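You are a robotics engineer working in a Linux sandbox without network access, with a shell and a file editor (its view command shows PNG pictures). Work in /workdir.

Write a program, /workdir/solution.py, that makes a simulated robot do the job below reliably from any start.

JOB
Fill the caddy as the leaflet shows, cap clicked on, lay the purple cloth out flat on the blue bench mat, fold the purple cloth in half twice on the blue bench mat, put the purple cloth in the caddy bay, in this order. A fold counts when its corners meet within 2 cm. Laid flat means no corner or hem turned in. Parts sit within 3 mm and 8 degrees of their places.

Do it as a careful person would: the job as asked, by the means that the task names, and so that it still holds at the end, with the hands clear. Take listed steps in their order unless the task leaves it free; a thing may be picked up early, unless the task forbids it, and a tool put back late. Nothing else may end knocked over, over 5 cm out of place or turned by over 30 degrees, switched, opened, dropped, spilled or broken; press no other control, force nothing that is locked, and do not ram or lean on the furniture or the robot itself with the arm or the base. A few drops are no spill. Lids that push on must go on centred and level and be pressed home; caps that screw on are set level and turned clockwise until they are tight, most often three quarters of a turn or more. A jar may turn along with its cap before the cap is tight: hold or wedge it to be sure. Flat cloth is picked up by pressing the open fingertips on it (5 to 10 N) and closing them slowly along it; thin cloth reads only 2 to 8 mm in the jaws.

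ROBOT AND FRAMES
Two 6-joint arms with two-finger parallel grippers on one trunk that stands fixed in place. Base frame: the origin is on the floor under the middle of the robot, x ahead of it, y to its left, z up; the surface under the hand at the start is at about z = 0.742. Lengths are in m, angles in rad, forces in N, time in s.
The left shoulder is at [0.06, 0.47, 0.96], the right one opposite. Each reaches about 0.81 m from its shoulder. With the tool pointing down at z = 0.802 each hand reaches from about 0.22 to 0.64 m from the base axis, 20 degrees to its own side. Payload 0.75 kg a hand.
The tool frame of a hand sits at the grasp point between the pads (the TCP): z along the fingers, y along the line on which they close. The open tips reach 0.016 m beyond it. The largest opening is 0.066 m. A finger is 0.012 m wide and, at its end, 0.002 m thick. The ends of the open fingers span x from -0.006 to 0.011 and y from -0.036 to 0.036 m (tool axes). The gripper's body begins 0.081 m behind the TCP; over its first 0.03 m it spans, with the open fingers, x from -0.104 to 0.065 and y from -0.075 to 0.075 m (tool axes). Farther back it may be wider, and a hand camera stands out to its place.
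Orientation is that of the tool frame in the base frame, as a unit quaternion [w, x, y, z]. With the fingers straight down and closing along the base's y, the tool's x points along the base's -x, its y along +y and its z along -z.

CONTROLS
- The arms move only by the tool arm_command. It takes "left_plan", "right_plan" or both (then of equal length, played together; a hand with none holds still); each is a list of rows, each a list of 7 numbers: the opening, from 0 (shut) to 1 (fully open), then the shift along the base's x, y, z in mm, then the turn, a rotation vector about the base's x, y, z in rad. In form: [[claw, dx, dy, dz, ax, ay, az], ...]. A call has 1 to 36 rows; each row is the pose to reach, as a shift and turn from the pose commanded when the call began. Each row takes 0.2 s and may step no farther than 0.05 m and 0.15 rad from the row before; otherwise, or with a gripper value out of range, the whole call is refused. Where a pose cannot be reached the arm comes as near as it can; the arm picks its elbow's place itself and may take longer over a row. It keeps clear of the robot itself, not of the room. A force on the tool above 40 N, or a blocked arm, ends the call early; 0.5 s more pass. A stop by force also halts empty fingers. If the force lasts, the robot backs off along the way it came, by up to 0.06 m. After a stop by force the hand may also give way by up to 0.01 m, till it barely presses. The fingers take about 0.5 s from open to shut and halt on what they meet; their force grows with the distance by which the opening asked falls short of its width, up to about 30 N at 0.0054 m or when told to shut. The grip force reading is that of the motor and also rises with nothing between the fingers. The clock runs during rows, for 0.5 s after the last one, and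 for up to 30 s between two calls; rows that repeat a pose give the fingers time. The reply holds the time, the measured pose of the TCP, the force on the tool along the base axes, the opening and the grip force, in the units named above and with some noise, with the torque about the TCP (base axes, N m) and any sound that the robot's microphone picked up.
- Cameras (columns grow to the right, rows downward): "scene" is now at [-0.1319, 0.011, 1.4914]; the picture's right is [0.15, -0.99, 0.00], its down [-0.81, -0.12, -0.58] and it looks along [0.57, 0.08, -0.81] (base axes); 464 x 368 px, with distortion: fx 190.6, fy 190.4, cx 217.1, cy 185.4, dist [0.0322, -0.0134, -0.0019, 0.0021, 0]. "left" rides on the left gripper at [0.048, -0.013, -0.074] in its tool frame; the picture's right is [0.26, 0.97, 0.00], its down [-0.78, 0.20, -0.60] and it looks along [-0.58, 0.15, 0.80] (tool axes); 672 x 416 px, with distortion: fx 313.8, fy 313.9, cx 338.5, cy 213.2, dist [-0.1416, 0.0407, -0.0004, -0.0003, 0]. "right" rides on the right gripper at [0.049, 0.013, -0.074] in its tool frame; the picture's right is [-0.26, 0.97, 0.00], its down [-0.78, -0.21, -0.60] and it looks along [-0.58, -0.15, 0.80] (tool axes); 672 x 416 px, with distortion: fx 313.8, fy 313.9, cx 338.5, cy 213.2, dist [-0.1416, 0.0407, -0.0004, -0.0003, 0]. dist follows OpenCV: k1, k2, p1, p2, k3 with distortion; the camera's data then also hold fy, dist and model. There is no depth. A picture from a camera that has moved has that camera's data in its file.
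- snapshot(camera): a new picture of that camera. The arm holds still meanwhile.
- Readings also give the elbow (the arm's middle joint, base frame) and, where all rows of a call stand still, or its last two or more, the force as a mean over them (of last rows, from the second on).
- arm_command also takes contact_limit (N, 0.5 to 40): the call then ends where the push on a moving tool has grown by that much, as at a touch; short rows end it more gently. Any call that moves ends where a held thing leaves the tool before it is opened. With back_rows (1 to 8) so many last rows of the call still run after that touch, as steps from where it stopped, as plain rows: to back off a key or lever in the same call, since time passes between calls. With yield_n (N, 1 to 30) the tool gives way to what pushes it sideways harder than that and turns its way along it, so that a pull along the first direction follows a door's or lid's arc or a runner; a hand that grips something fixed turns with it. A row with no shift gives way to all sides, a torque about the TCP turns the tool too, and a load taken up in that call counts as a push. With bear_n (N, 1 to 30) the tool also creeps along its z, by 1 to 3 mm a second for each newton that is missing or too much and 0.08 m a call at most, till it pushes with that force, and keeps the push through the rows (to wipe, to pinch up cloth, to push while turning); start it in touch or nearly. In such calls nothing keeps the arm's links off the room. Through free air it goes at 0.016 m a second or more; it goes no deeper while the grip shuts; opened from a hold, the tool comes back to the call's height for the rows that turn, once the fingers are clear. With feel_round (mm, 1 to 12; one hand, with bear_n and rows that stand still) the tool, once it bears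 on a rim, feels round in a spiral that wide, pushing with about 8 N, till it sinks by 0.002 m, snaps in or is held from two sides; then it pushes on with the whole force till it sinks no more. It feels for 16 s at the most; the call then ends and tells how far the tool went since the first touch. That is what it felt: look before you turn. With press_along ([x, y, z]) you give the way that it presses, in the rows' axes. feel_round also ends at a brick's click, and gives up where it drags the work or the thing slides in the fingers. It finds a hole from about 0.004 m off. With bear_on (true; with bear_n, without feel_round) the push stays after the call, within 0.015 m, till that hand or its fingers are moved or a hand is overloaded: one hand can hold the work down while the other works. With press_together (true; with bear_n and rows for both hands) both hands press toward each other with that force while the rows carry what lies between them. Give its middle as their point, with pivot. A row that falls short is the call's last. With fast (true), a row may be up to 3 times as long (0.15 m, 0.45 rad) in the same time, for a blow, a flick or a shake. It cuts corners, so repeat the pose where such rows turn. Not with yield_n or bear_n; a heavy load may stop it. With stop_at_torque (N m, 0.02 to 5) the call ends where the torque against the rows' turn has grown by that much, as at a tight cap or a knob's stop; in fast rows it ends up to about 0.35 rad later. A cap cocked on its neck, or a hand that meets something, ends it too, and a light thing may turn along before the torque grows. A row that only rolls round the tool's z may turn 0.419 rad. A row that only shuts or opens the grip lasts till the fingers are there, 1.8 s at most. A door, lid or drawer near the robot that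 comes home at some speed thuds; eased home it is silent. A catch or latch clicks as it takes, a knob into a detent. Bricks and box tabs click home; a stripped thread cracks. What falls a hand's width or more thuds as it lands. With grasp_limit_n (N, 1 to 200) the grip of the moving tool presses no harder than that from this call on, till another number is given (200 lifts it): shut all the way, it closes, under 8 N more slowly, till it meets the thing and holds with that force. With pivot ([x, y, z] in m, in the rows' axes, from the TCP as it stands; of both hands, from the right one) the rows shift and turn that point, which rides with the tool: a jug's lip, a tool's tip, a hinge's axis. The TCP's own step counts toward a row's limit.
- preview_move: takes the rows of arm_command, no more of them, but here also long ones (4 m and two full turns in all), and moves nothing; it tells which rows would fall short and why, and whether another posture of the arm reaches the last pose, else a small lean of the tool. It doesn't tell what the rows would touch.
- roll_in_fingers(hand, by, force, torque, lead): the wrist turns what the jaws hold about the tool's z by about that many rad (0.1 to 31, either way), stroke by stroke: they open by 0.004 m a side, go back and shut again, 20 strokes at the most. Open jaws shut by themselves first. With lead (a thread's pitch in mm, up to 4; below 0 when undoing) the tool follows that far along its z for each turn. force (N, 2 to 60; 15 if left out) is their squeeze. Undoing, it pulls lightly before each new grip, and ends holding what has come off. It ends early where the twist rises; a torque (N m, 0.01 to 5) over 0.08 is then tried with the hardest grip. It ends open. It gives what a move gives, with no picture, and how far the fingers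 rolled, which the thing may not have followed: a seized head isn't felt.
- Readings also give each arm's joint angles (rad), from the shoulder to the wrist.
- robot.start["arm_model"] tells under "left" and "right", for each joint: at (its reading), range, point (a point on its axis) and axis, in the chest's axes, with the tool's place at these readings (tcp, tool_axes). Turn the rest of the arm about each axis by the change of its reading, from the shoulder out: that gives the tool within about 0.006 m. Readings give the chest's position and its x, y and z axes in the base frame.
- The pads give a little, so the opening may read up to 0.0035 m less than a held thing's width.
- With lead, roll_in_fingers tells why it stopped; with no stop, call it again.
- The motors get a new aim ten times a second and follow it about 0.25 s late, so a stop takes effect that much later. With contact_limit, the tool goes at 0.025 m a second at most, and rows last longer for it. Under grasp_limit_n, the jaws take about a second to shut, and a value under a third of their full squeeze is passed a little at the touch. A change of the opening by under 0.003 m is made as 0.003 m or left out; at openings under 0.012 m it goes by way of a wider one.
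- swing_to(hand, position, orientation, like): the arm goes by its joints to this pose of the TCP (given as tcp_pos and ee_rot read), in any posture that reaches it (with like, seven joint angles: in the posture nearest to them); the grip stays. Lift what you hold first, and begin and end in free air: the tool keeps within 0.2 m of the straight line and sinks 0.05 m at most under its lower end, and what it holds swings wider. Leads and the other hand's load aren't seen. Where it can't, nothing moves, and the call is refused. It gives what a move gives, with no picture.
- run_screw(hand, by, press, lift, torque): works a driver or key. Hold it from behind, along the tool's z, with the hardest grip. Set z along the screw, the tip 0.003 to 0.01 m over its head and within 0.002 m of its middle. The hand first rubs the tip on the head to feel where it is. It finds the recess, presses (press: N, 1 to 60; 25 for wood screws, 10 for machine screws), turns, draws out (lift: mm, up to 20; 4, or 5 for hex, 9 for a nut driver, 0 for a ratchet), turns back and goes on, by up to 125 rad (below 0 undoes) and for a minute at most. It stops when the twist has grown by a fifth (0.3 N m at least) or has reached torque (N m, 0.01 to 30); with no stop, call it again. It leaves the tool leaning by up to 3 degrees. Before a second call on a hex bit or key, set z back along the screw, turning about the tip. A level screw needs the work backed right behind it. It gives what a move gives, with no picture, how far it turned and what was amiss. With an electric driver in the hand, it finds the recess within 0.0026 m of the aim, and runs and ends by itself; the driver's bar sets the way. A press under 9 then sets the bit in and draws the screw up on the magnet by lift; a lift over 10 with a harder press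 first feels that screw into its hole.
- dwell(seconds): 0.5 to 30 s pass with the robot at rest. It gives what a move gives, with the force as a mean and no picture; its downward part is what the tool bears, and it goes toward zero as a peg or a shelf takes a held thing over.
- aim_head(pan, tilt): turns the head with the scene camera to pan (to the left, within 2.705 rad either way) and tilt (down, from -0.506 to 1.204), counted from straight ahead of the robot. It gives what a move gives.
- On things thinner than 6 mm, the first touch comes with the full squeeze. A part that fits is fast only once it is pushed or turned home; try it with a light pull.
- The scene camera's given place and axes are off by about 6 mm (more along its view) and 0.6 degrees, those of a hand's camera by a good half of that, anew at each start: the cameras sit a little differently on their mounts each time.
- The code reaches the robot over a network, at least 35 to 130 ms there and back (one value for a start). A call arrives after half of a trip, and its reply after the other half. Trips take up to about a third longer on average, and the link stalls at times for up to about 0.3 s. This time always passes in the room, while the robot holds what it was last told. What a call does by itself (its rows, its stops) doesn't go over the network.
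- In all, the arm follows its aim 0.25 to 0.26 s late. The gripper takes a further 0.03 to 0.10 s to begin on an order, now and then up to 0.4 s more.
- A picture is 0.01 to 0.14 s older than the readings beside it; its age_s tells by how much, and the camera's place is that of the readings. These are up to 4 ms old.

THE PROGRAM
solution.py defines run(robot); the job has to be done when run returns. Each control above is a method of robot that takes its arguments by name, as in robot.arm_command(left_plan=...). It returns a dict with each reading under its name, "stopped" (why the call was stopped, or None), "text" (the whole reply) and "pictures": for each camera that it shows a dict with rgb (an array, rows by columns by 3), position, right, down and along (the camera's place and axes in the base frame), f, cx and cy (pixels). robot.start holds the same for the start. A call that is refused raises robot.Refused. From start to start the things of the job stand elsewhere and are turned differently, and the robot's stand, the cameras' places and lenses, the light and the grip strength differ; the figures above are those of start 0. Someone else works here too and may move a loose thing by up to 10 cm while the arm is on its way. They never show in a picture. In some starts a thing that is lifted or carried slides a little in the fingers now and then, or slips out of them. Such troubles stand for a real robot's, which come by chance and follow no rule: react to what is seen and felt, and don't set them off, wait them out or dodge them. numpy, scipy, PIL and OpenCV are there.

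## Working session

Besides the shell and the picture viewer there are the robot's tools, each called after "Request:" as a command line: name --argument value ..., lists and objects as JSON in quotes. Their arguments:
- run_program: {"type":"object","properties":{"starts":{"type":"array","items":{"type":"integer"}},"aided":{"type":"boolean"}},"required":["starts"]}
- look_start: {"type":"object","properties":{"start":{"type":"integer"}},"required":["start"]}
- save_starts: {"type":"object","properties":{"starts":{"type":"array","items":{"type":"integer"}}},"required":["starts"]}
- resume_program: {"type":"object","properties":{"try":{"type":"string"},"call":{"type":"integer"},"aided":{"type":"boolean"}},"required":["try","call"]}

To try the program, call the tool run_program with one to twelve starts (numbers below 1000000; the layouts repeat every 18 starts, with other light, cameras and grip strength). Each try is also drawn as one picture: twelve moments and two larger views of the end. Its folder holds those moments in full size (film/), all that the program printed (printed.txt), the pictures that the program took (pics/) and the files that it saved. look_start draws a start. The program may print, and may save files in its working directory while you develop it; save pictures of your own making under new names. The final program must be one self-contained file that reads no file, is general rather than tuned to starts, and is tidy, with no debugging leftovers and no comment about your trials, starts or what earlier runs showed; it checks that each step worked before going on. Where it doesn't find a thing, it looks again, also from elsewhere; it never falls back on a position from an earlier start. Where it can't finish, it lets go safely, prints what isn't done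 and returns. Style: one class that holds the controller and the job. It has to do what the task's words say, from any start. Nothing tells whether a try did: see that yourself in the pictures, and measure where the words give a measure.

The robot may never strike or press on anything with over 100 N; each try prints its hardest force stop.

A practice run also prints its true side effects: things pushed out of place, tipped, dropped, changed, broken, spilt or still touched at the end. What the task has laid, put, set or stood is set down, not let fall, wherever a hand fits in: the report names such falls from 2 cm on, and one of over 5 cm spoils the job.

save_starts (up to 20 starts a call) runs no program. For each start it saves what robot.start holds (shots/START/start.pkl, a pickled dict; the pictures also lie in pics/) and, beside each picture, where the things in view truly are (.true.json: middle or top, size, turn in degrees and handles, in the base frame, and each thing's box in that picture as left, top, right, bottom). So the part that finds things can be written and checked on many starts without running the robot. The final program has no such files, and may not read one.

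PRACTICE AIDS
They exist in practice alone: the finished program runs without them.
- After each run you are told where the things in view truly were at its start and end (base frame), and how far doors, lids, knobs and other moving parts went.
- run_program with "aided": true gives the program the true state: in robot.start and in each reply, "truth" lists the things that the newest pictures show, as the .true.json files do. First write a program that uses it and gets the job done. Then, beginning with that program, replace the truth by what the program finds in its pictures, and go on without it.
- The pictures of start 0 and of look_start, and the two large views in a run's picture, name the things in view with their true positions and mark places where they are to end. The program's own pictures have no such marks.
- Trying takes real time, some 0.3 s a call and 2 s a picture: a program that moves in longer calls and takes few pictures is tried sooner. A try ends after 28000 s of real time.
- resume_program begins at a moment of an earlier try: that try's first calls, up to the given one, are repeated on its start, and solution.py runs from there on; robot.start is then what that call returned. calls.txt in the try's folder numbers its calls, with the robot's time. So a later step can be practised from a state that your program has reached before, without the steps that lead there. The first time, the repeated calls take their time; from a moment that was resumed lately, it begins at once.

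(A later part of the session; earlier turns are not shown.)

```bash
cd /workdir; cat src/40_robot.py
```

```text
class CaddyJob:
    """The controller of both arms, and the job."""

    # ------------------------------------------------------------ state and readings

    def __init__(self, robot):
        self.robot = robot
        self.reading = robot.start
        self.arms = {side: self.make_arm(side) for side in SIDES}
        self.gains = {camera: np.ones(3) for camera in ("scene", *SIDES)}
        self.gains = {camera: self.white_balance(camera) for camera in self.gains}
        self.slots = {"left": slice(0, 15), "right": slice(15, 30), "mat": slice(30, 33), "caddy": slice(33, 36)}
        self.belief = np.zeros(36)
        self.doubt = None
        self.leaflet, self.head_error = None, np.zeros(3)
        self.parts, self.seated, self.mistaken = {}, [], []
        self.held = None
        self.cloth, self.spent, self.last_hem = None, [], np.zeros(2)

    def make_arm(self, side):
        start = self.robot.start
        model, chest = start["arm_model"][side], np.array(start["chest position"])
        arm = SimpleNamespace(
            home=np.array(model["at"])[JOINTS], points=np.array(model["point"])[JOINTS] + chest,
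            axes=unit(np.array(model["axis"])[JOINTS]), limits=np.array(model["range"])[JOINTS],
            home_pose=frame(model["tcp"] + chest, Rotation.from_matrix(np.transpose(model["tool_axes"])).as_matrix()),
            grip=1.0, flip=0, first_picture=start["pictures"][side])
        arm.angles, arm.command = arm.home.copy(), arm.home.copy()
        arm.given_mount = arm.mount = np.linalg.inv(arm.home_pose) @ self.camera_pose(start["pictures"][side])
        return arm

    @staticmethod
    def camera_pose(picture):
        axes = np.c_[picture["right"], picture["down"], picture["along"]]
        return frame(picture["position"], Rotation.from_matrix(axes).as_matrix())

    def take_reading(self, reply):
        self.reading = reply
        for side, arm in self.arms.items():
            angles = np.array(reply[side + "_joint angles"])[JOINTS]
            pose, jacobian = chain(arm, angles)
            arm.angles = angles + np.linalg.pinv(jacobian[:3]) @ (reply[side + "_tcp_pos"] - pose[:3, 3])

    def tool(self, side):
        """Where the tool truly is."""
        return bent_chain(self.arms[side], self.arms[side].angles, self.belief[self.slots[side]])[0]

    def gap(self, side):
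        return self.reading[side + "_finger_gap"]

    def landmark(self, name):
        return flat_frame(self.belief[self.slots[name]])

    # ------------------------------------------------------------ motion

    def angles_for(self, side, pose, guess=None):
        arm = self.arms[side]
        return joint_angles(arm, pose, arm.angles if guess is None else guess, self.belief[self.slots[side]])

    def send(self, commands, grips=None, **options):
        """Play joint commands as rows; False if the arm stopped or fell short."""
        rows = {side: np.array([self.arms[side].command, *path]) for side, path in commands.items()}
        strides = np.max([[np.linalg.norm(difference(*(chain(self.arms[side], end)[0] for end in ends)).reshape(2, 3),
                                          axis=1) / (0.046, 0.135) for ends in zip(path, path[1:])]
                          for side, path in rows.items()], (0, 2))
        times = np.concatenate([np.linspace(row, row + 1, int(stride) + 2)[1:] for row, stride in enumerate(strides)])
        for first in range(0, len(times), 36):
            plans = {}
            for side, path in rows.items():
                arm, plan = self.arms[side], plans.setdefault(side + "_plan", [])
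                origin = chain(arm, arm.command)[0]
                openings = np.broadcast_to((grips or {}).get(side, arm.grip), len(strides))
                for time in times[first:first + 36]:
                    arm.command = np.array([np.interp(time, range(len(path)), joint) for joint in path.T])
                    arm.grip = float(openings[int(np.ceil(time)) - 1])
                    change = difference(origin, chain(arm, arm.command)[0])
                    plan.append([arm.grip, *(change[:3] * 1000).tolist(), *change[3:].tolist()])
            self.take_reading(self.robot.arm_command(**plans, **options))
            halted = self.reading["stopped"] or "short" in self.reading["text"]
            for side in commands if halted else ():
                self.arms[side].command = self.arms[side].angles.copy()
            if self.held and self.gap("right") < 0.008:
                del self.parts[self.held[0]]
                self.held = None
                raise Slipped("a part slipped out of the fingers")
            if halted:
                return False
        return True

    def move(self, paths, step=0.04, grips=None, free=True, **options):
        """Take the tools through true poses, leading each joint by its friction's dead band."""
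        paths = {side: [self.tool(side), *path] for side, path in paths.items()}
        changes = {side: np.array([difference(*ends) for ends in zip(path, path[1:])]) for side, path in paths.items()}
        lengths = np.max([np.linalg.norm(change.reshape(-1, 2, 3), axis=2) / (step, 0.12)
                          for change in changes.values()], (0, 2))
        times = np.concatenate([np.linspace(leg, leg + 1, int(length) + 2)[1:] for leg, length in enumerate(lengths)])
        last = times[-1] - (times[-2] if len(times) > 1 else 0.0)
        times = np.r_[times[:-1], times[-1] - last * np.array([0.4, 0.12, 0.0])]
        commands, leads = {}, {}
        for side, path in paths.items():
            arm, commands[side] = self.arms[side], []
            angles = anchor = arm.angles
            lead = np.clip(arm.command - angles, -DEAD_BAND, DEAD_BAND)
            for time in times:
                leg = int(np.ceil(time)) - 1
                angles = self.angles_for(side, nudge(path[leg], changes[side][leg] * (time - leg)), angles)[0]
                moved = np.abs(angles - anchor) > 0.001
                lead, anchor = np.where(moved, np.sign(angles - anchor) * DEAD_BAND, lead), np.where(moved, angles, anchor)
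                commands[side].append(angles + lead)
            leads[side] = lead
        done = self.send(commands, grips, **options)
        for side in paths if done and free else ():
            self.arms[side].command = self.arms[side].angles + leads[side]
        return done

    def go(self, side, *poses, grip=None, **options):
        return self.move({side: poses}, grips=None if grip is None else {side: grip}, **options)

    def set_grip(self, side, grip, **options):
        return self.send({side: [self.arms[side].command]}, {side: grip}, **options)

    def obstacles(self, *skipped, arm=None):
        """The things on the bench, and an arm if asked, as a tree of points."""
        points = [carry(self.leaflet, leaflet_points())]
        if arm:
            tool, hand = self.tool(arm), hand_points(self.gap(arm))
            wrist, ball = carry(tool, (0, 0, -HAND)), 0.04 * unit(lattice((-1, -1, -1), *2 * np.eye(3), spacing=0.7))
            bones = [lattice(wrist, end - wrist, spacing=0.03) for end in (self.reading[arm + "_elbow"], carry(tool, (0, 0, -0.13)))]
            points += [carry(tool, hand), (np.vstack(bones)[:, None] + ball).reshape(-1, 3)]
        points += [] if "caddy" in skipped else [carry(self.landmark("caddy"), caddy_points())]
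        points += [carry(pose, part_points(name)) for name, pose in self.parts.items() if name not in skipped]
        return cKDTree(np.vstack(points))

    @staticmethod
    def clearance(obstacles, points, poses, spacing=0.012):
        """How near points that ride with the tool come to the obstacles on the way through these poses."""
        way = [poses[0]]
        for start, end in zip(poses, poses[1:]):
            change = difference(start, end)
            count = int((np.linalg.norm(change[:3]) + 0.15 * np.linalg.norm(change[3:])) / spacing) + 1
            way += [nudge(start, change * (index + 1) / count) for index in range(count)]
        placed = np.array([carry(pose, points) for pose in way])
        from_trunk = np.maximum(placed[..., 0] - TRUNK_FRONT, placed[..., 2] - TRUNK_TOP).min() - 0.012
        from_bench = (placed[..., 2] + 0.012 * (points[:, 2] > -0.03)).min() - BENCH
        return min(obstacles.query(placed, distance_upper_bound=0.03)[0].min(), from_trunk, from_bench, 0.03)

    def reaches(self, side, *poses):
        """Whether the arm goes through these poses well within its joints' range."""
        angles = np.array([posture(self.arms[side], pose) for pose in poses])
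        return bool(np.all((angles > EASY_RANGE[0]) & (angles < EASY_RANGE[1])) and np.all(np.abs(np.diff(angles[:, 5])) < 3))

    def heading(self, side, point):
        """The direction in which an arm points when it reaches for a point."""
        return heading_of(np.asarray(point)[:2] - self.arms[side].points[0][:2])

    def way_to(self, side, goal, grip=None):
        """The shortest of several ways to a pose that keeps the hand and its load clear of the things."""
        start, obstacles = self.tool(side), self.obstacles(*self.held[:1] if self.held else (), arm=OTHER[side])
        points = hand_points(max(self.gap(side), (grip or 0) * OPENING))
        if self.held:
            points = np.vstack([points, carry(self.held[1], part_points(self.held[0]))])
        wanted = min(0.025, *(self.clearance(obstacles, points, [end]) - 0.002 for end in (start, goal)))
        best = (-np.inf, None)
        for height, retreat in ((0, 0), (0.88, 0), (0.94, 0), (0.94, 0.06), (1.0, 0.06), (1.0, 0.14), (1.1, 0.14)):
            stops = [shifted(end, UP * max(height - end[2, 3], 0) - retreat * bearing(self.heading(side, end[:3, 3])))
                     for end in (start, goal) if height]
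            if all(self.reaches(side, pose) for pose in stops):
                way = self.by_joints(side, [start, *stops, goal])
                best = max(best, (self.clearance(obstacles, points, [start, *way], 0.02), way), key=lambda option: option[0])
            if best[0] >= wanted:
                break
        if best[0]<wanted: print('    travel',len(best[1]),round(best[0],3),round(wanted,3))
        return best[1]

    def travel(self, side, goal, grip=None):
        """Go to a pose, going on after a harmless stop; where the other arm is in the way, take that one back."""
        for _ in range(3):
            self.go(side, *self.way_to(side, goal, grip), grip=grip, step=0.045)
            if np.linalg.norm((self.tool(side) - goal)[:3, 3]) < 0.03:
                return
            if "force" in (self.reading["stopped"] or ""):
                break
            if "other arm" in self.reading["text"] and not self.holds_cloth(OTHER[side]):
                self.go(OTHER[side], *self.way_to(OTHER[side], PARKED[OTHER[side]]), step=0.045)
                break
        raise Trouble(f"the {side} arm was stopped on its way")

    def by_joints(self, side, stops):
        """The poses that a tool passes while the joints turn evenly from each stop to the next."""
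        arm, way = self.arms[side], []
        for start, end in zip(stops, stops[1:]):
            first, last = posture(arm, start), posture(arm, end)
            count = int(max(np.linalg.norm((end - start)[:3, 3]) / 0.036, np.linalg.norm(last - first) / 0.13)) + 1
            way += [chain(arm, angles)[0] for angles in np.linspace(first, last, count + 1)[1:-1]] + [end]
        return way

    def park(self, side):
        """Take a hand out of the other's way and out of the pictures."""
        if np.linalg.norm((self.tool(side) - PARKED[side])[:3, 3]) > 0.03:
            self.travel(side, PARKED[side])

    # ------------------------------------------------------------ looking

    def snapshot(self, camera):
        picture = self.robot.snapshot(camera=camera)["pictures"][camera]
        return self.make_view(camera, picture)

    def white_balance(self, camera):
        """The gains that take a camera's colour cast off the grey room, or off its hand's grey fingers."""
        view = self.make_view(camera, self.robot.start["pictures"][camera])
        grey = view.clear > 0 if camera == "scene" else finger_mask(view, self.arms[camera].mount, view.gap, 1) < 0.5
        pixels = view.rgb[grey] + 1
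        return GREY / np.median(pixels / pixels.mean(1, keepdims=True), 0)

    def make_view(self, camera, picture):
        balanced = np.minimum(picture["rgb"] * self.gains[camera], 255 * self.gains[camera].min())
        rgb = cv2.GaussianBlur(balanced.astype(np.float32), (0, 0), 0.7)
        view = SimpleNamespace(camera=camera, rgb=rgb, maps=colour_maps(rgb), pose=self.camera_pose(picture),
                               focal=np.array([picture["f"], picture.get("fy", picture["f"])]),
                               centre=np.array([picture["cx"], picture["cy"]]),
                               distortion=picture.get("dist", np.zeros(5)), clear=np.ones(rgb.shape[:2], np.float32))
        if camera in SIDES:
            view.angles, view.gap = self.arms[camera].angles, self.gap(camera)
        return view

    def fit_mount(self, side, views):
        """Find how the camera sits on its hand from the outline of the open fingers."""
        arm, edges = self.arms[side], finger_edges(views[0].gap)
        brightest = SimpleNamespace(**vars(views[0]))
        brightest.rgb = np.max([view.rgb for view in views], 0)
        brightest.maps = colour_maps(brightest.rgb)

        def mount(change):
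            return arm.given_mount @ nudge(np.eye(4), change)
        fit = fit_edges(brightest, lambda change: outline_pixels(brightest, edges, np.eye(4), mount(change)),
                        edges.colours, np.diag([0.003, 0.003, 0.007, 0.005, 0.005, 0.005]) ** 2, 0.5)
        arm.mount = mount(fit.found)
        return fit

    def register(self, view):
        """Correct a hand picture's pose, and the belief about arm, mat and caddy, by the edges it shows."""
        side, arm = view.camera, self.arms[view.camera]
        view.clear = view.past_fingers = finger_mask(view, arm.mount, view.gap, 4)
        view.pose = bent_chain(arm, view.angles, self.belief[self.slots[side]])[0] @ arm.mount
        view.clear = hide(view, carry(self.leaflet, leaflet_points()[::7]), 6).clear
        if self.held:
            view.clear = hide(view, carry(self.tool(side) @ self.held[1], part_points(self.held[0])), 8).clear

        def tool_at(errors):
            return bent_chain(arm, view.angles, errors)[0]
        errors = self.belief[self.slots[side]]
        tool = tool_at(errors)
        link = np.zeros((12, 36))
        link[:6, self.slots[side]] = slopes(lambda values: difference(tool, tool_at(values)), errors)[1]
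        link[6:, 30:] = np.eye(6)
        spread = link @ self.doubt @ link.T + np.diag(np.r_[POSE_NOISE, np.zeros(6)] ** 2)
        mat = mat_edges()
        caddy = caddy_edges(carry(np.linalg.inv(self.landmark("caddy")) @ tool, arm.mount[:3, 3]))

        def place(change):
            camera, places = nudge(tool, change[:6]) @ arm.mount, self.belief[30:] + change[6:]
            return np.concatenate([outline_pixels(view, mat, flat_frame(places[:3]), camera),
                                   outline_pixels(view, caddy, flat_frame(places[3:]), camera)], 1)
        fit = fit_edges(view, place, np.r_[mat.colours, caddy.colours], spread)
        gain = self.doubt @ link.T @ np.linalg.inv(spread)
        self.belief = self.belief + gain @ fit.found
        self.doubt = self.doubt - gain @ (spread - fit.spread) @ gain.T
        view.tool = nudge(tool, fit.found[:6])
        view.pose, view.clear = view.tool @ arm.mount, view.past_fingers
        for name in self.seated:
            self.parts[name] = self.seat(name)
        count = len(mat.colours)
        view.caddy_share = (fit.heed[count:].sum() + 5) / (fit.in_view[count:].sum() + 5)
        return fit

    def unsettle(self, shift=0.003):
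        """Allow for the caddy having slid."""
        self.doubt[33:, 33:] += np.diag([shift, shift, 6 * shift]) ** 2

    def look(self, side):
        view = self.snapshot(side)
        fit = self.register(view)
        print('    look',(fit.found*1000).round(1),int(fit.heed.sum()),fit.in_view.sum(),'caddy',round(view.caddy_share,2))
        return view

    @staticmethod
    def find_landmark(view, name):
        """Where the mat, the caddy or the leaflet stands in the head's picture, and how well it fits there."""
        if name == "mat":
            half, reach, height = MAT_HALF, 12, 0.0
            patches = [(-half, half, {"mat": 3, "any": -1})]
        elif name == "caddy":
            (x, y), reach, height = CADDY_HALF, 40, RIM_HEIGHT
            patches = [((-x, -y), (FOAM_NEAR, y), {"light": 1, "mat": -2}),
                       ((FOAM_NEAR, -y), (x, y), {"dark": 2, "light": -1, "mat": -2}),
                       ((-x - 0.02, -y - 0.02), (x + 0.02, y + 0.02), {"mat": 1})]
        else:
            y, reach, height = LEAFLET_HALF, 28, 0.0
            patches = [((0, -y), (0.1, y), {"light": 1, "mat": -3}), ((-0.04, -y), (0, y), {"mat": 2}),
                       ((0, -y - 0.04), (0.06, y + 0.04), {"mat": 1})]
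        found = []
        for place in best_placements(view, patches, np.radians(np.arange(-reach, reach + 1, 4)), BENCH + height, 5 if name == "caddy" else 1):
            eye = carry(np.linalg.inv(flat_frame(place)), view.pose[:3, 3])
            edges = {"mat": mat_edges(), "caddy": caddy_edges(eye), "leaflet": leaflet_edges()}[name]
            fit = fit_edges(view, lambda change: outline_pixels(view, edges, flat_frame(place + change)),
                            edges.colours, np.diag([0.012, 0.012, 0.03]) ** 2)
            found.append((place + fit.found, fit.heed.mean()))
        print('    landmark',name,[round(f[1],2) for f in found])
        return max(found, key=lambda option: option[1])

    def calibrate(self, side, poses):
        """Take pictures from these poses and learn how the arm truly stands, in the order that explains them best."""
        views = []
        for pose in poses:
            self.travel(side, pose, grip=1.0)
            views.append(self.snapshot(side))
        self.fit_mount(side, views)
        belief, doubt = self.belief, self.doubt

        def learn(first, start):
            self.belief, self.doubt = start, doubt
            return sum(self.register(view).heed.sum() for view in views[first:] + views[:first]), first, self.belief
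        tries = [learn(first, belief) for first in range(len(views))]
        print('CAL',side,[round(t[0]) for t in tries],round(learn(*max(tries, key=lambda attempt: attempt[:2])[1:])[0]))
        return views

    def survey(self):
        """Find the bench's things and learn how the right arm truly stands."""
        self.move({side: [shifted(PARKED[side], UP * 0.04)] for side in SIDES})
        scene = self.snapshot("scene")
        caddy, leaflet = self.find_landmark(scene, "caddy")[0], self.find_landmark(scene, "leaflet")[0]
        self.leaflet = flat_frame(leaflet)
        bare = scene
        for points in (trunk_points(), carry(self.leaflet, leaflet_points()), carry(flat_frame(caddy), caddy_points())):
            bare = hide(bare, points)
        self.belief[30:] = np.r_[self.find_landmark(bare, "mat")[0], caddy]
        self.doubt = np.diag(np.r_[ARM_ERRORS, ARM_ERRORS, [0.004, 0.004, 0.015] * 2] ** 2)
        for axis in (30, 31):
            self.doubt[np.ix_([axis, axis + 3], [axis, axis + 3])] += 0.010 ** 2
        self.doubt[30, 30] += 0.008 ** 2
        views = self.calibrate("right", self.lookouts())
        self.head_error = self.belief[33:] - caddy
        self.leaflet = self.landmark("caddy") @ np.linalg.inv(flat_frame(caddy)) @ self.leaflet
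        self.find_parts(views, PROFILES)

    def lookouts(self):
        """Poses from which the right hand sees the caddy and the mat around it."""
        x, y = self.belief[33:35]
        return [tool_pose((x + ahead, y + aside, height), heading, lean) for ahead, aside, height, heading, lean in
                ((-0.02, -0.10, 1.0, 0.7, 0.05), (0.06, -0.07, 1.0, 0.0, 0.45), (0.0, 0.03, 0.96, -0.4, -0.1),
                 (0.03, 0.13, 1.0, 0.2, 0.4), (0.0, 0.18, 1.0, 0.6, 0.05))]
```

```bash
cd /workdir; cat src/50_parts.py
```

```text
    # ------------------------------------------------------------ finding the caddy's parts

    def free_feet(self):
        """The places on the mat where a part can stand."""
        feet = carry(self.landmark("mat"), lattice((*-MAT_HALF, 0), (2 * MAT_HALF[0], 0, 0), (0, 2 * MAT_HALF[1], 0), spacing=0.003))
        return feet[(outside(self.landmark("caddy"), CADDY_HALF, feet[:, :2]) > 0.005) & self.clear_of_leaflet(feet)]

    def clear_of_leaflet(self, points):
        return outside(self.leaflet @ frame((LEAFLET_FOOT / 2, 0, 0)), (LEAFLET_FOOT / 2, LEAFLET_HALF), points[:, :2]) > 0

    def floor(self, points):
        """The points of the bench, the bay's floor or the foam that lie under these."""
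        local = carry(np.linalg.inv(self.landmark("caddy")), points)
        heights = np.all(np.abs(local[..., :2]) < CADDY_HALF, -1) * np.where(local[..., 0] > FOAM_NEAR, FOAM_HEIGHT, FLOOR_HEIGHT)
        return points + UP * (heights - local[..., 2])[..., None]

    def likely_places(self, views, name, anywhere):
        """Feet and axes at which the pictures show a part's colour: standing on the mat, or fallen anywhere too."""
        radii, heights, _ = profile_of(name)
        colour, level = MARKS[name]

        def marked(points, front=0.0):
            shown, seen = 0.0, 0.0
            for view in views:
                pixels, apart = project(view, points + front * unit((view.pose[:3, 3] - points) * (1, 1, 0))), 1.0
                if name == "cap":
                    around = sample(view.rgb[..., 1], project(view, points[:, None] + 0.021 * bearing(np.arange(8) * np.pi / 4)))
                    apart = np.mean(around < 0.96 * sample(view.rgb[..., 1], pixels)[:, None], 1) > 0.7
                shown, seen = shown + apart * sample(view.maps[colour] * view.clear, pixels), seen + sample(view.clear, pixels)
            return shown > 0.3 + 0.2 * seen
        feet = self.free_feet()
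        if anywhere:
            feet = self.floor(ground_grid((TRUNK_FRONT + 0.04, -0.75), (0.85, 0.25), 0.004).reshape(-1, 3))
            feet = feet[self.clear_of_leaflet(feet)]
        standing = feet[marked(feet + UP * level, 0.8 * radii[0])]
        places = [(standing, np.tile(UP, (len(standing), 1)))]
        if anywhere:
            for slope in (0,) if name == "cap" else (0, -0.22, 0.22):
                marks = feet + UP * (radii[0] + slope * (level - heights[-1] * (slope < 0)))
                marks = marks[marked(marks) & ((outside(self.landmark("caddy"), CADDY_HALF, marks[:, :2]) < 0.1) | (slope == 0))]
                for axis in unit(bearing(np.arange(0, np.pi, 0.26) if name == "cap" else np.arange(0, 2 * np.pi, 0.13)) + UP * slope):
                    places.append((marks - level * axis, np.tile(axis, (len(marks), 1))))
        feet, axes = (np.vstack(column) for column in zip(*places))
        cores = feet[:, None] + axes[:, None] * np.arange(0.006, heights[-1] - 0.005, 0.008)[:, None]
        room = cKDTree(carry(self.landmark("caddy"), caddy_points())).query(cores, distance_upper_bound=0.02)[0].min(1, initial=1)
        feet, axes = feet[room > 0.6 * radii[0]], axes[room > 0.6 * radii[0]]
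        if anywhere and (name != "cap" or "bottle" in self.seated):
            return np.vstack([feet, self.seat(name)[:3, 3]]), np.vstack([axes, UP])
        return feet, axes

    def find_parts(self, views, names, anywhere=False):
        """Note where the pictures show these parts; returns the names of those found."""
        found = []
        if anywhere:
            views = [hide(view, carry(self.leaflet, leaflet_points()[::7]), 5) for view in views]
        for name in [name for name in self.parts if name not in names] + [name for name in PROFILES if name in names]:
            if name in names:
                shown = views
                for wall in caddy_walls() if anywhere and name in ("cap", "tube") else ():
                    shown = [hide(view, carry(self.landmark("caddy"), wall)) for view in shown]
                feet, axes = self.likely_places(shown, name, anywhere)
                scores = part_likeness(shown, name, feet, axes) - (0.06 + 0.3 * np.abs(axes[:, 2])) * (axes[:, 2] < 0.9)
                scores -= 0.2 * (outside(self.landmark("mat"), MAT_HALF, feet[:, :2]) > 0) * (name == "cap")
                for place in self.mistaken:
                    scores -= 0.3 * (np.linalg.norm(feet - place, axis=1) < 0.035)
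                print('    find',name,len(feet),scores.max(initial=0).round(2),*((feet[scores.argmax()],axes[scores.argmax()]) if len(feet) else ()))
                if scores.max(initial=0) < 0.5:
                    continue
                foot, axis = feet[scores.argmax()], axes[scores.argmax()]
                self.parts[name] = frame(foot, turn(UP * heading_of(axis)) @ turn((0, np.arccos(min(axis[2], 1)), 0)))
                found.append(name)
            views = [hide(view, carry(self.parts[name], part_points(name))) for view in views]
        return found

    def search(self, name):
        """Look over the bench again for a part, and for the others that are not in their places yet."""
        views, loose = [], [part for part in PROFILES if part not in self.seated]
        self.parts.pop(name, None)
        shoulder = self.arms["right"].points[0]
        around = [tool_pose(above(shoulder + reach * bearing(heading), 0.24), heading, lean)
                  for reach, lean, way in ((0.3, 0.0, 1), (0.52, 0.3, -1)) for heading in (-0.3, 0.3, 0.8, 1.25)[::way]]
        for pose in around + self.lookouts():
            if self.clearance(self.obstacles(arm="left"), hand_points(OPENING), [pose]) > 0.02:
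                self.travel("right", pose, grip=1.0)
                views.append(self.look("right"))
        if name not in self.find_parts(views, loose, anywhere=True):
            raise Trouble(f"the {name} is not to be seen")

    def sight(self, name, view):
        """Correct a part's place by a near picture; False if it is not where it was."""
        pose, middle, fits = self.parts[name], frame(UP * profile_of(name)[1][-1] / 2), []
        lying = abs(pose[2, 2]) < 0.7
        if name == "cap" or not lying:
            start = frame(self.floor((pose @ middle)[:3, 3])) if lying else pose
            fits.append(fit_part(view, name, [start], (0.005, 0.005, 0.001, 0.004, 0.004)))
        if name == "cap" or lying:
            start = pose @ middle @ frame(axes=turn((0, 0 if lying else np.pi / 2, 0)))
            swings = (0, 0.4, -0.4, 0.8, -0.8, 1.2, -1.2, 1.6) if name == "cap" else (0, 0.15, -0.15)
            fits.append(fit_part(view, name, [start @ frame(axes=turn((swing, 0, 0))) @ np.linalg.inv(middle) for swing in swings],
                                 (0.0015, 0.005, 0.005, 0.1, 0.04)))
        fit = max(fits, key=lambda other: other.support)
        likeness = part_likeness([view], name, fit.pose[None, :3, 3], fit.pose[None, :3, 2])[0]
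        print('    sight',name,(fit.found*1000).round(1),round(fit.support,2),round(likeness,2))
        if fit.support < (0.15 if likeness > 0.38 else 0.3):
            return False
        found = self.tool(view.camera) @ np.linalg.inv(view.tool) @ fit.pose
        if abs(found[2, 2]) > 0.7:
            inverted = name == "cap" and shows_hollow(view, fit.pose)
            axes = pose[:3, :3] if pose[2, 2] * (1 - 2 * inverted) > 0.7 else turn((0, np.pi * inverted, 0))
            found = frame((found @ middle)[:3, 3], axes) @ np.linalg.inv(middle)
        self.parts[name] = found
        return True

    # ------------------------------------------------------------ taking and setting down parts

    def seat(self, name):
        """Where a part belongs."""
        if name == "cap":
            return self.parts["bottle"] @ frame(UP * CAP_SEAT)
        return self.landmark("caddy") @ frame((*SOCKETS[name][:2], FLOOR_HEIGHT))

    def off_floor(self, pose):
        """A tool's pose, raised as far as it takes to keep the fingertips out of the floor."""
        tips = carry(pose, FINGER_EDGE[1:3] * (1, 0, 1))
        return shifted(pose, UP * max((self.floor(tips) - tips)[:, 2].max(), 0))

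    def free_spot(self, name):
        """A place on the mat, handy for the right arm, with nothing near it."""
        feet = self.free_feet()[::23]
        others = [carry(pose, part_points(part)) for part, pose in self.parts.items() if part != name]
        room = self.obstacles(name).query(feet)[0] + 0.03
        room = np.minimum(room, cKDTree(np.vstack(others)).query(feet)[0]) if others else room
        room = np.min([room, 0.06 - outside(self.landmark("mat"), MAT_HALF, feet[:, :2]), feet[:, 0] - TRUNK_FRONT - 0.05], 0)
        stretch = np.abs(np.linalg.norm((feet - self.arms["right"].points[0])[:, :2], axis=1) - 0.45)
        return feet[np.argmax(np.minimum(room, 0.16) - 0.7 * np.maximum(stretch, 0.05))]

    def plan_setting(self, name, in_hand, spot, obstacles):
        """How awkward it is to set a held part down at a spot, upright if it can be, and the tool's pose for that."""
        radii, heights, _ = profile_of(name)
        points, natural, options = hand_points(2 * radii[0] + 0.016), self.heading("right", spot), [(9.0, 0, None)]
        ways = [(0.0, swing) for swing in np.arange(-3, 3.1, 0.3)] + list(product((-np.pi / 2, np.pi / 2), repeat=2))
        for tilt, swing in ways:
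            foot = spot + (UP * radii[0] + np.sign(tilt) * heights[-1] / 2 * bearing(natural + swing)) * (tilt != 0)
            pose = self.off_floor(pose_to_hold(in_hand, foot, natural + swing, tilt))
            effort = np.arccos(np.clip(-pose[2, 2], -1, 1)) + 0.05 * abs(swing) + 2 * (tilt != 0)
            way = [shifted(pose, UP * 0.04), pose, pose @ frame(-UP * STAND_OFF)]
            if effort < min(options)[0] and pose[2, 2] < -0.45 and self.reaches("right", *way) and self.clearance(obstacles, points, way) > 0.006:
                options.append((effort, len(options), pose))
        return min(options)[::2]

    def grasps(self, name):
        """The tool's poses that might take a part, each with how awkward it is."""
        pose, natural = self.parts[name], self.heading("right", self.parts[name][:3, 3])
        point = carry(pose, UP * GRIP_HEIGHTS[name])
        if pose[2, 2] > 0.7:
            return [(abs(lean - 0.15) + 0.5 * abs(swing), tool_pose(point, natural + swing, lean))
                    for swing in np.arange(-2.4, 2.5, 0.15) for lean in np.arange(-0.3, 0.8, 0.15)]
        if pose[2, 2] < -0.7:
            stances = product([point], natural + np.arange(-1.6, 1.7, 0.4), (-0.75, -0.6, 0.6, 0.75))
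        else:
            points = [point] if name == "cap" else [point, point - 0.02 * pose[:3, 2]]
            stances = product(points, heading_of(pose[:3, 2]) + np.array([0, np.pi]), np.arange(-0.8, 0.85, 0.1))
        poses = [self.off_floor(tool_pose(*stance)) for stance in stances]
        spot, obstacles = self.free_spot(name), self.obstacles(name)
        options = [(self.plan_setting(name, np.linalg.inv(grasp) @ pose, spot, obstacles)[0], grasp)
                   for grasp in poses if self.reaches("right", grasp)]
        return [(2 * effort + 60 * abs(aside), grasp @ frame((0, aside, 0)))
                for effort, grasp in options for aside in (0, 0.007, -0.007, 0.015, -0.015)]

    def plan_grasp(self, name, *ignored):
        """The handiest grasp of a part: the room that it leaves the hand, and its pose."""
        obstacles, points = self.obstacles(name, *ignored), hand_points(opening_for(name))
        firm, best = self.obstacles(name, "caddy", *ignored), (-2.0, -1.0, None)
        for effort, grasp in sorted(self.grasps(name), key=lambda option: option[0]):
            if best[0] > 0.02 - 0.003 * effort:
                break
            way = [grasp @ frame(-UP * STAND_OFF), grasp, shifted(grasp, UP * 0.045)]
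            room = self.clearance(obstacles, points, way) if self.reaches("right", *way) else -1.0
            if -1 < room < 0.005 and self.parts[name][2, 2] < 0.7 and grasp[2, 2] < -0.94:
                wedged = [(firm, points), (obstacles, points[points[:, 2] < -0.03]), (obstacles, points[points[:, 2] > 0.012])]
                room = min(0.005, *(self.clearance(*pair, way, 0.004) for pair in wedged)) - 0.001
            merit = np.minimum(room, (0.006, 0.014)).sum() - 0.003 * effort
            if room > -1 and merit > best[0]:
                best = merit, room, grasp
                chosen = round(effort,2), grasp[:3,2].round(2)
        print('    grasp',name,round(best[1],3),*(chosen if best[2] is not None else ()))
        return best[1:]

    def pick(self, name, waiting=()):
        """Take a part and lift it off the mat, if need be after moving another out of the way."""
        opening = opening_for(name) / OPENING
        for _ in range(10):
            if name not in self.parts:
                self.search(name)
            if self.in_place(name):
                return
            room, grasp = self.plan_grasp(name)
            others = [part for part in self.parts if part not in (name, *waiting, *self.seated)]
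            if room < (0.013 if waiting else 0.008) and self.plan_grasp(name, *others)[0] > room + 0.004:
                self.pick(max(others, key=lambda part: self.plan_grasp(name, part)[0]
                              - 0.02 * np.linalg.norm((self.parts[part] - self.parts[name])[:2, 3])), (name, *waiting))
                self.set_aside()
                continue
            if room < 0.001:
                self.mistaken.append(self.parts.pop(name)[:3, 3])
                continue
            planned = self.parts[name]
            self.travel("right", grasp @ frame(-UP * STAND_OFF), grip=opening)
            view = self.look("right")
            if not self.sight(name, view):
                if planned[2, 2] < 0.7:
                    self.mistaken.append(planned[:3, 3])
                if not self.find_parts([view], [name]):
                    self.search(name)
                continue
            change = np.abs(difference(planned, self.parts[name]))
            if change[:3].max() > 0.012 or change[3:].max() > 0.3:
                continue
            grip = np.linalg.inv(planned) @ grasp
            grasp = self.off_floor(self.parts[name] @ grip)
            self.go("right", grasp @ frame(-UP * STAND_OFF * 0.7), grasp, step=0.015, free=False)
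            planned = self.parts[name]
            self.sight(name, self.look("right"))
            if self.parts[name][:3, 2] @ planned[:3, 2] > 0.9:
                grasp = self.off_floor(self.parts[name] @ grip)
                print('    miss',(difference(self.tool("right"),grasp)*1000).round(1))
                if np.linalg.norm((grasp - self.tool("right"))[:3, 3]) > 0.0025:
                    self.go("right", grasp, free=False)
                self.set_grip("right", 0.0)
                if -0.006 < self.gap("right") - 2 * profile_of(name)[0][0] < 0.0005:
                    in_hand = np.linalg.inv(self.tool("right")) @ self.parts[name]
                    self.held = name, centred(in_hand)
                    self.go("right", shifted(self.tool("right"), UP * 0.045), step=0.015)
                    return
                self.set_grip("right", opening)
            self.go("right", self.tool("right") @ frame(-UP * STAND_OFF), step=0.02)
        raise Trouble(f"could not take the {name}")

    def in_place(self, name):
        """Whether a part that was last seen stands in its socket."""
        return name != "cap" and np.abs((self.parts[name] - self.seat(name))[:3, 2:] / (0.14, 0.004)).max() < 1

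    def sight_held(self, view):
        """Find how the held part sits in the fingers; it may have slid along itself or swung between the pads."""
        name, in_hand = self.held[0], squared(self.held[1])
        for swings in ((0,), (0, -0.15, 0.15, -0.3, 0.3, -0.5, 0.5)):
            starts = [view.tool @ frame(axes=turn((0, swing, 0))) @ in_hand @ frame(UP * slide)
                      for swing in swings for slide in (0, 0.007, -0.007, -0.014, -0.021, -0.028)]
            fit = fit_part(view, name, starts, (0.003, 0.0015, 0.003, 0.015, 0.04))
            if fit.support > 0.22:
                break
        print('    held',name,((np.linalg.inv(view.tool @ in_hand)@fit.pose)[:3,3]*1000).round(1),round(fit.support,2),fit.in_view.sum(),len(starts))
        self.held = name, np.linalg.inv(view.tool) @ fit.pose

    def set_aside(self):
        """Set the held part down at a free spot, upright if the grasp allows it."""
        name = self.held[0]
        spot, obstacles = self.free_spot(name), self.obstacles(name)
        pose = self.plan_setting(name, self.held[1], spot, obstacles)[1]
        if pose is None:
            raise Trouble(f"no place to set the {name} down")
        self.travel("right", shifted(pose, UP * 0.035))
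        self.sight_held(self.look("right"))
        better = self.plan_setting(name, self.held[1], spot, obstacles)[1]
        pose = better if better is not None and np.abs(difference(pose, better)).max() < 0.5 else pose
        self.go("right", shifted(pose, UP * 0.006), shifted(pose, -UP * 0.002), step=0.006, free=False)
        left = self.tool("right") @ self.held[1]
        lying = left[2, 2] < 0.7
        self.let_go(frame(above(left[:2, 3], lying * profile_of(name)[0][0]),
                          turn(UP * heading_of(left[:2, 2])) @ turn((0, lying * np.pi / 2, 0))))

    def let_go(self, pose):
        """Leave the held part at a pose and draw the hand back."""
        self.parts[self.held[0]], self.held = pose, None
        self.set_grip("right", (self.gap("right") + 0.016) / OPENING)
        self.go("right", self.tool("right") @ frame(-UP * STAND_OFF), step=0.02)

    # ------------------------------------------------------------ filling the caddy

    def hold(self, foot, heading, tilt=0.0):
        return pose_to_hold(self.held[1], foot, heading, tilt)

    def plan_fitting(self, name):
        """The heading at which the hand has most room to put the held part on its seat."""
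        seat, tilt = self.seat(name)[:3, 3], 0.0 if name == "cap" else TILT
        obstacles, points = self.obstacles(name, "bottle" if name == "cap" else name), hand_points(self.gap("right") + 0.012)
        options = []
        for swing in np.arange(-1.5, 1.6, 0.25):
            heading = self.heading("right", seat) + swing
            way = [self.hold(seat + UP * height, heading, tilt * share)
                   for height, share in ((0.055, 1), (0.018, 1), (0.012, 0), (0, 0))]
            if self.reaches("right", *way):
                options.append((min(self.clearance(obstacles, points, way), 0.014) - 0.003 * abs(swing), heading))
        if not options:
            raise Trouble(f"the place of the {name} is out of reach")
        print('    fitting',name,round(max(options)[0],3),round(max(options)[1]-self.heading("right", seat),2))
        return max(options)[1]

    def foot(self):
        """Where the held part's foot is."""
        return (self.tool("right") @ self.held[1])[:3, 3]

    def aim(self, name):
        """Look at the held part and its seat; returns the seat's point as the arm's readings place it."""
        view = self.look("right")
        self.sight_held(view)
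        if name == "cap":
            self.sight("bottle", hide(view, carry(view.tool @ self.held[1], part_points("cap")), 4))
            return self.seat(name)[:3, 3]
        return (self.tool("right") @ np.linalg.inv(view.tool) @ self.seat(name))[:3, 3]

    def line_up(self, name, offsets, heading, tilt):
        """Bring the held part's foot to these offsets from its seat, looking before each; returns the seat's point."""
        for offset in offsets:
            seat = self.aim(name)
            self.go("right", self.hold(seat + offset, heading, tilt), step=0.008)
        for _ in range(3):
            print('    off',((self.foot()-seat-offset)*1000).round(1))
            if np.linalg.norm((self.foot() - seat - offset)[:2]) < 0.0015:
                break
            self.go("right", self.hold(seat + offset, heading, tilt))
        return seat

    def push_down(self, force):
        """Press straight down with a force, by leading each joint as far as its motor gives under it."""
        arm = self.arms["right"]
        torques = -force * chain(arm, arm.angles)[1][2]
        goal = arm.angles + torques / STIFFNESS + np.sign(torques) * DEAD_BAND * (np.abs(torques) > 0.5)
        return self.send({"right": np.linspace(arm.command, goal, 4)[[1, 2, 3, 3]]})

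    def caddy_moved(self):
        """Whether the caddy has left its place; if so, find it anew."""
        if self.look("right").caddy_share > 0.2:
            return False
        self.park("right")
        self.belief[33:] = self.find_landmark(self.snapshot("scene"), "caddy")[0] + self.head_error
        self.unsettle(0.006)
        for pose in self.lookouts()[2::-1]:
            self.travel("right", pose)
            self.look("right")
        return True

    def insert(self, name):
        """Dip the held part's foot into its socket edge first, right it and push it home; False if it does not go in."""
        heading, depth = self.plan_fitting(name), FOAM_HEIGHT - FLOOR_HEIGHT
        ahead, mouth = bearing(heading), UP * (depth + SOCKETS[name][2] * TILT)
        self.travel("right", self.hold(self.seat(name)[:3, 3] + mouth + UP * 0.03, heading, TILT))
        if self.caddy_moved():
            return False
        seat = self.line_up(name, [mouth + 0.0025 * ahead + UP * height for height in (0.016, 0.005)], heading, TILT)
        self.go("right", self.hold(seat + mouth + 0.0025 * ahead - UP * 0.003, heading, TILT), step=0.004, free=False)
        dipped = UP * (self.foot() - seat)[2]
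        print('    dip',((self.foot()-seat-mouth)*1000).round(1))
        for offset, tilt in ((dipped - 0.002 * ahead, TILT), (mouth - 0.001 * ahead - UP * 0.007, TILT),
                             (UP * (depth - 0.011), 0.0)):
            self.go("right", self.hold(seat + offset, heading, tilt), step=0.004, free=False)
            print('    step',((self.foot()-seat-offset)*1000).round(1))
        self.unsettle()
        if self.foot()[2] < seat[2] + depth - 0.005:
            seat = self.aim(name)
            self.go("right", self.hold(seat - UP * 0.003, heading), step=0.008, free=False)
            print('    down',((self.foot()-seat)*1000).round(1))
            self.unsettle()
            miss = self.aim(name) - self.foot()
            print('    miss',(miss*1000).round(1))
            if np.linalg.norm(miss) < 0.005:
                return True
        self.go("right", shifted(self.tool("right"), UP * 0.04), step=0.015)
        return False

    def click_cap(self):
        """Set the held cap on the bottle and press till it snaps; False if it does not."""
        heading = self.plan_fitting("cap")
        self.travel("right", self.hold(self.seat("cap")[:3, 3] + UP * 0.05, heading))
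        seat = self.line_up("cap", [UP * 0.032, UP * 0.018], heading, 0.0)
        for height in (0.009, 0.0):
            self.go("right", self.hold(seat + UP * height, heading), step=0.004, free=False)
            print('    step',((self.foot()-seat-UP*height)*1000).round(1))
        snapped = False
        for force in (12, 18, 24, 30, 35):
            if snapped or self.foot()[2] > seat[2] + 0.008:
                break
            self.push_down(force)
            snapped = "snap" in self.reading["text"]
            print('    pressed',force,((self.foot()-seat)*1000).round(1),self.reading['right_contact_force'],snapped)
        self.push_down(0)
        self.unsettle()
        if not snapped:
            self.go("right", shifted(self.tool("right"), UP * 0.04), step=0.015)
        return snapped

    def fit_in(self, name):
        """Put a part into its socket, or the cap onto the bottle, and see that it is there."""
        for _ in range(9):
            try:
                self.pick(name)
                if self.held and self.parts[name][2, 2] < 0.7:
                    self.set_aside()
                    continue
                if self.held:
                    if not any(self.click_cap() if name == "cap" else self.insert(name) for _ in range(3)):
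                        self.set_aside()
                        continue
                    self.let_go(self.seat(name))
                    if not self.sight(name, self.look("right")):
                        del self.parts[name]
                        continue
            except Slipped:
                print('    SLIPPED')
                self.go("right", shifted(self.tool("right"), UP * 0.05))
                continue
            self.seated.append(name)
            return
        raise Trouble(f"the {name} does not go into its place")
```

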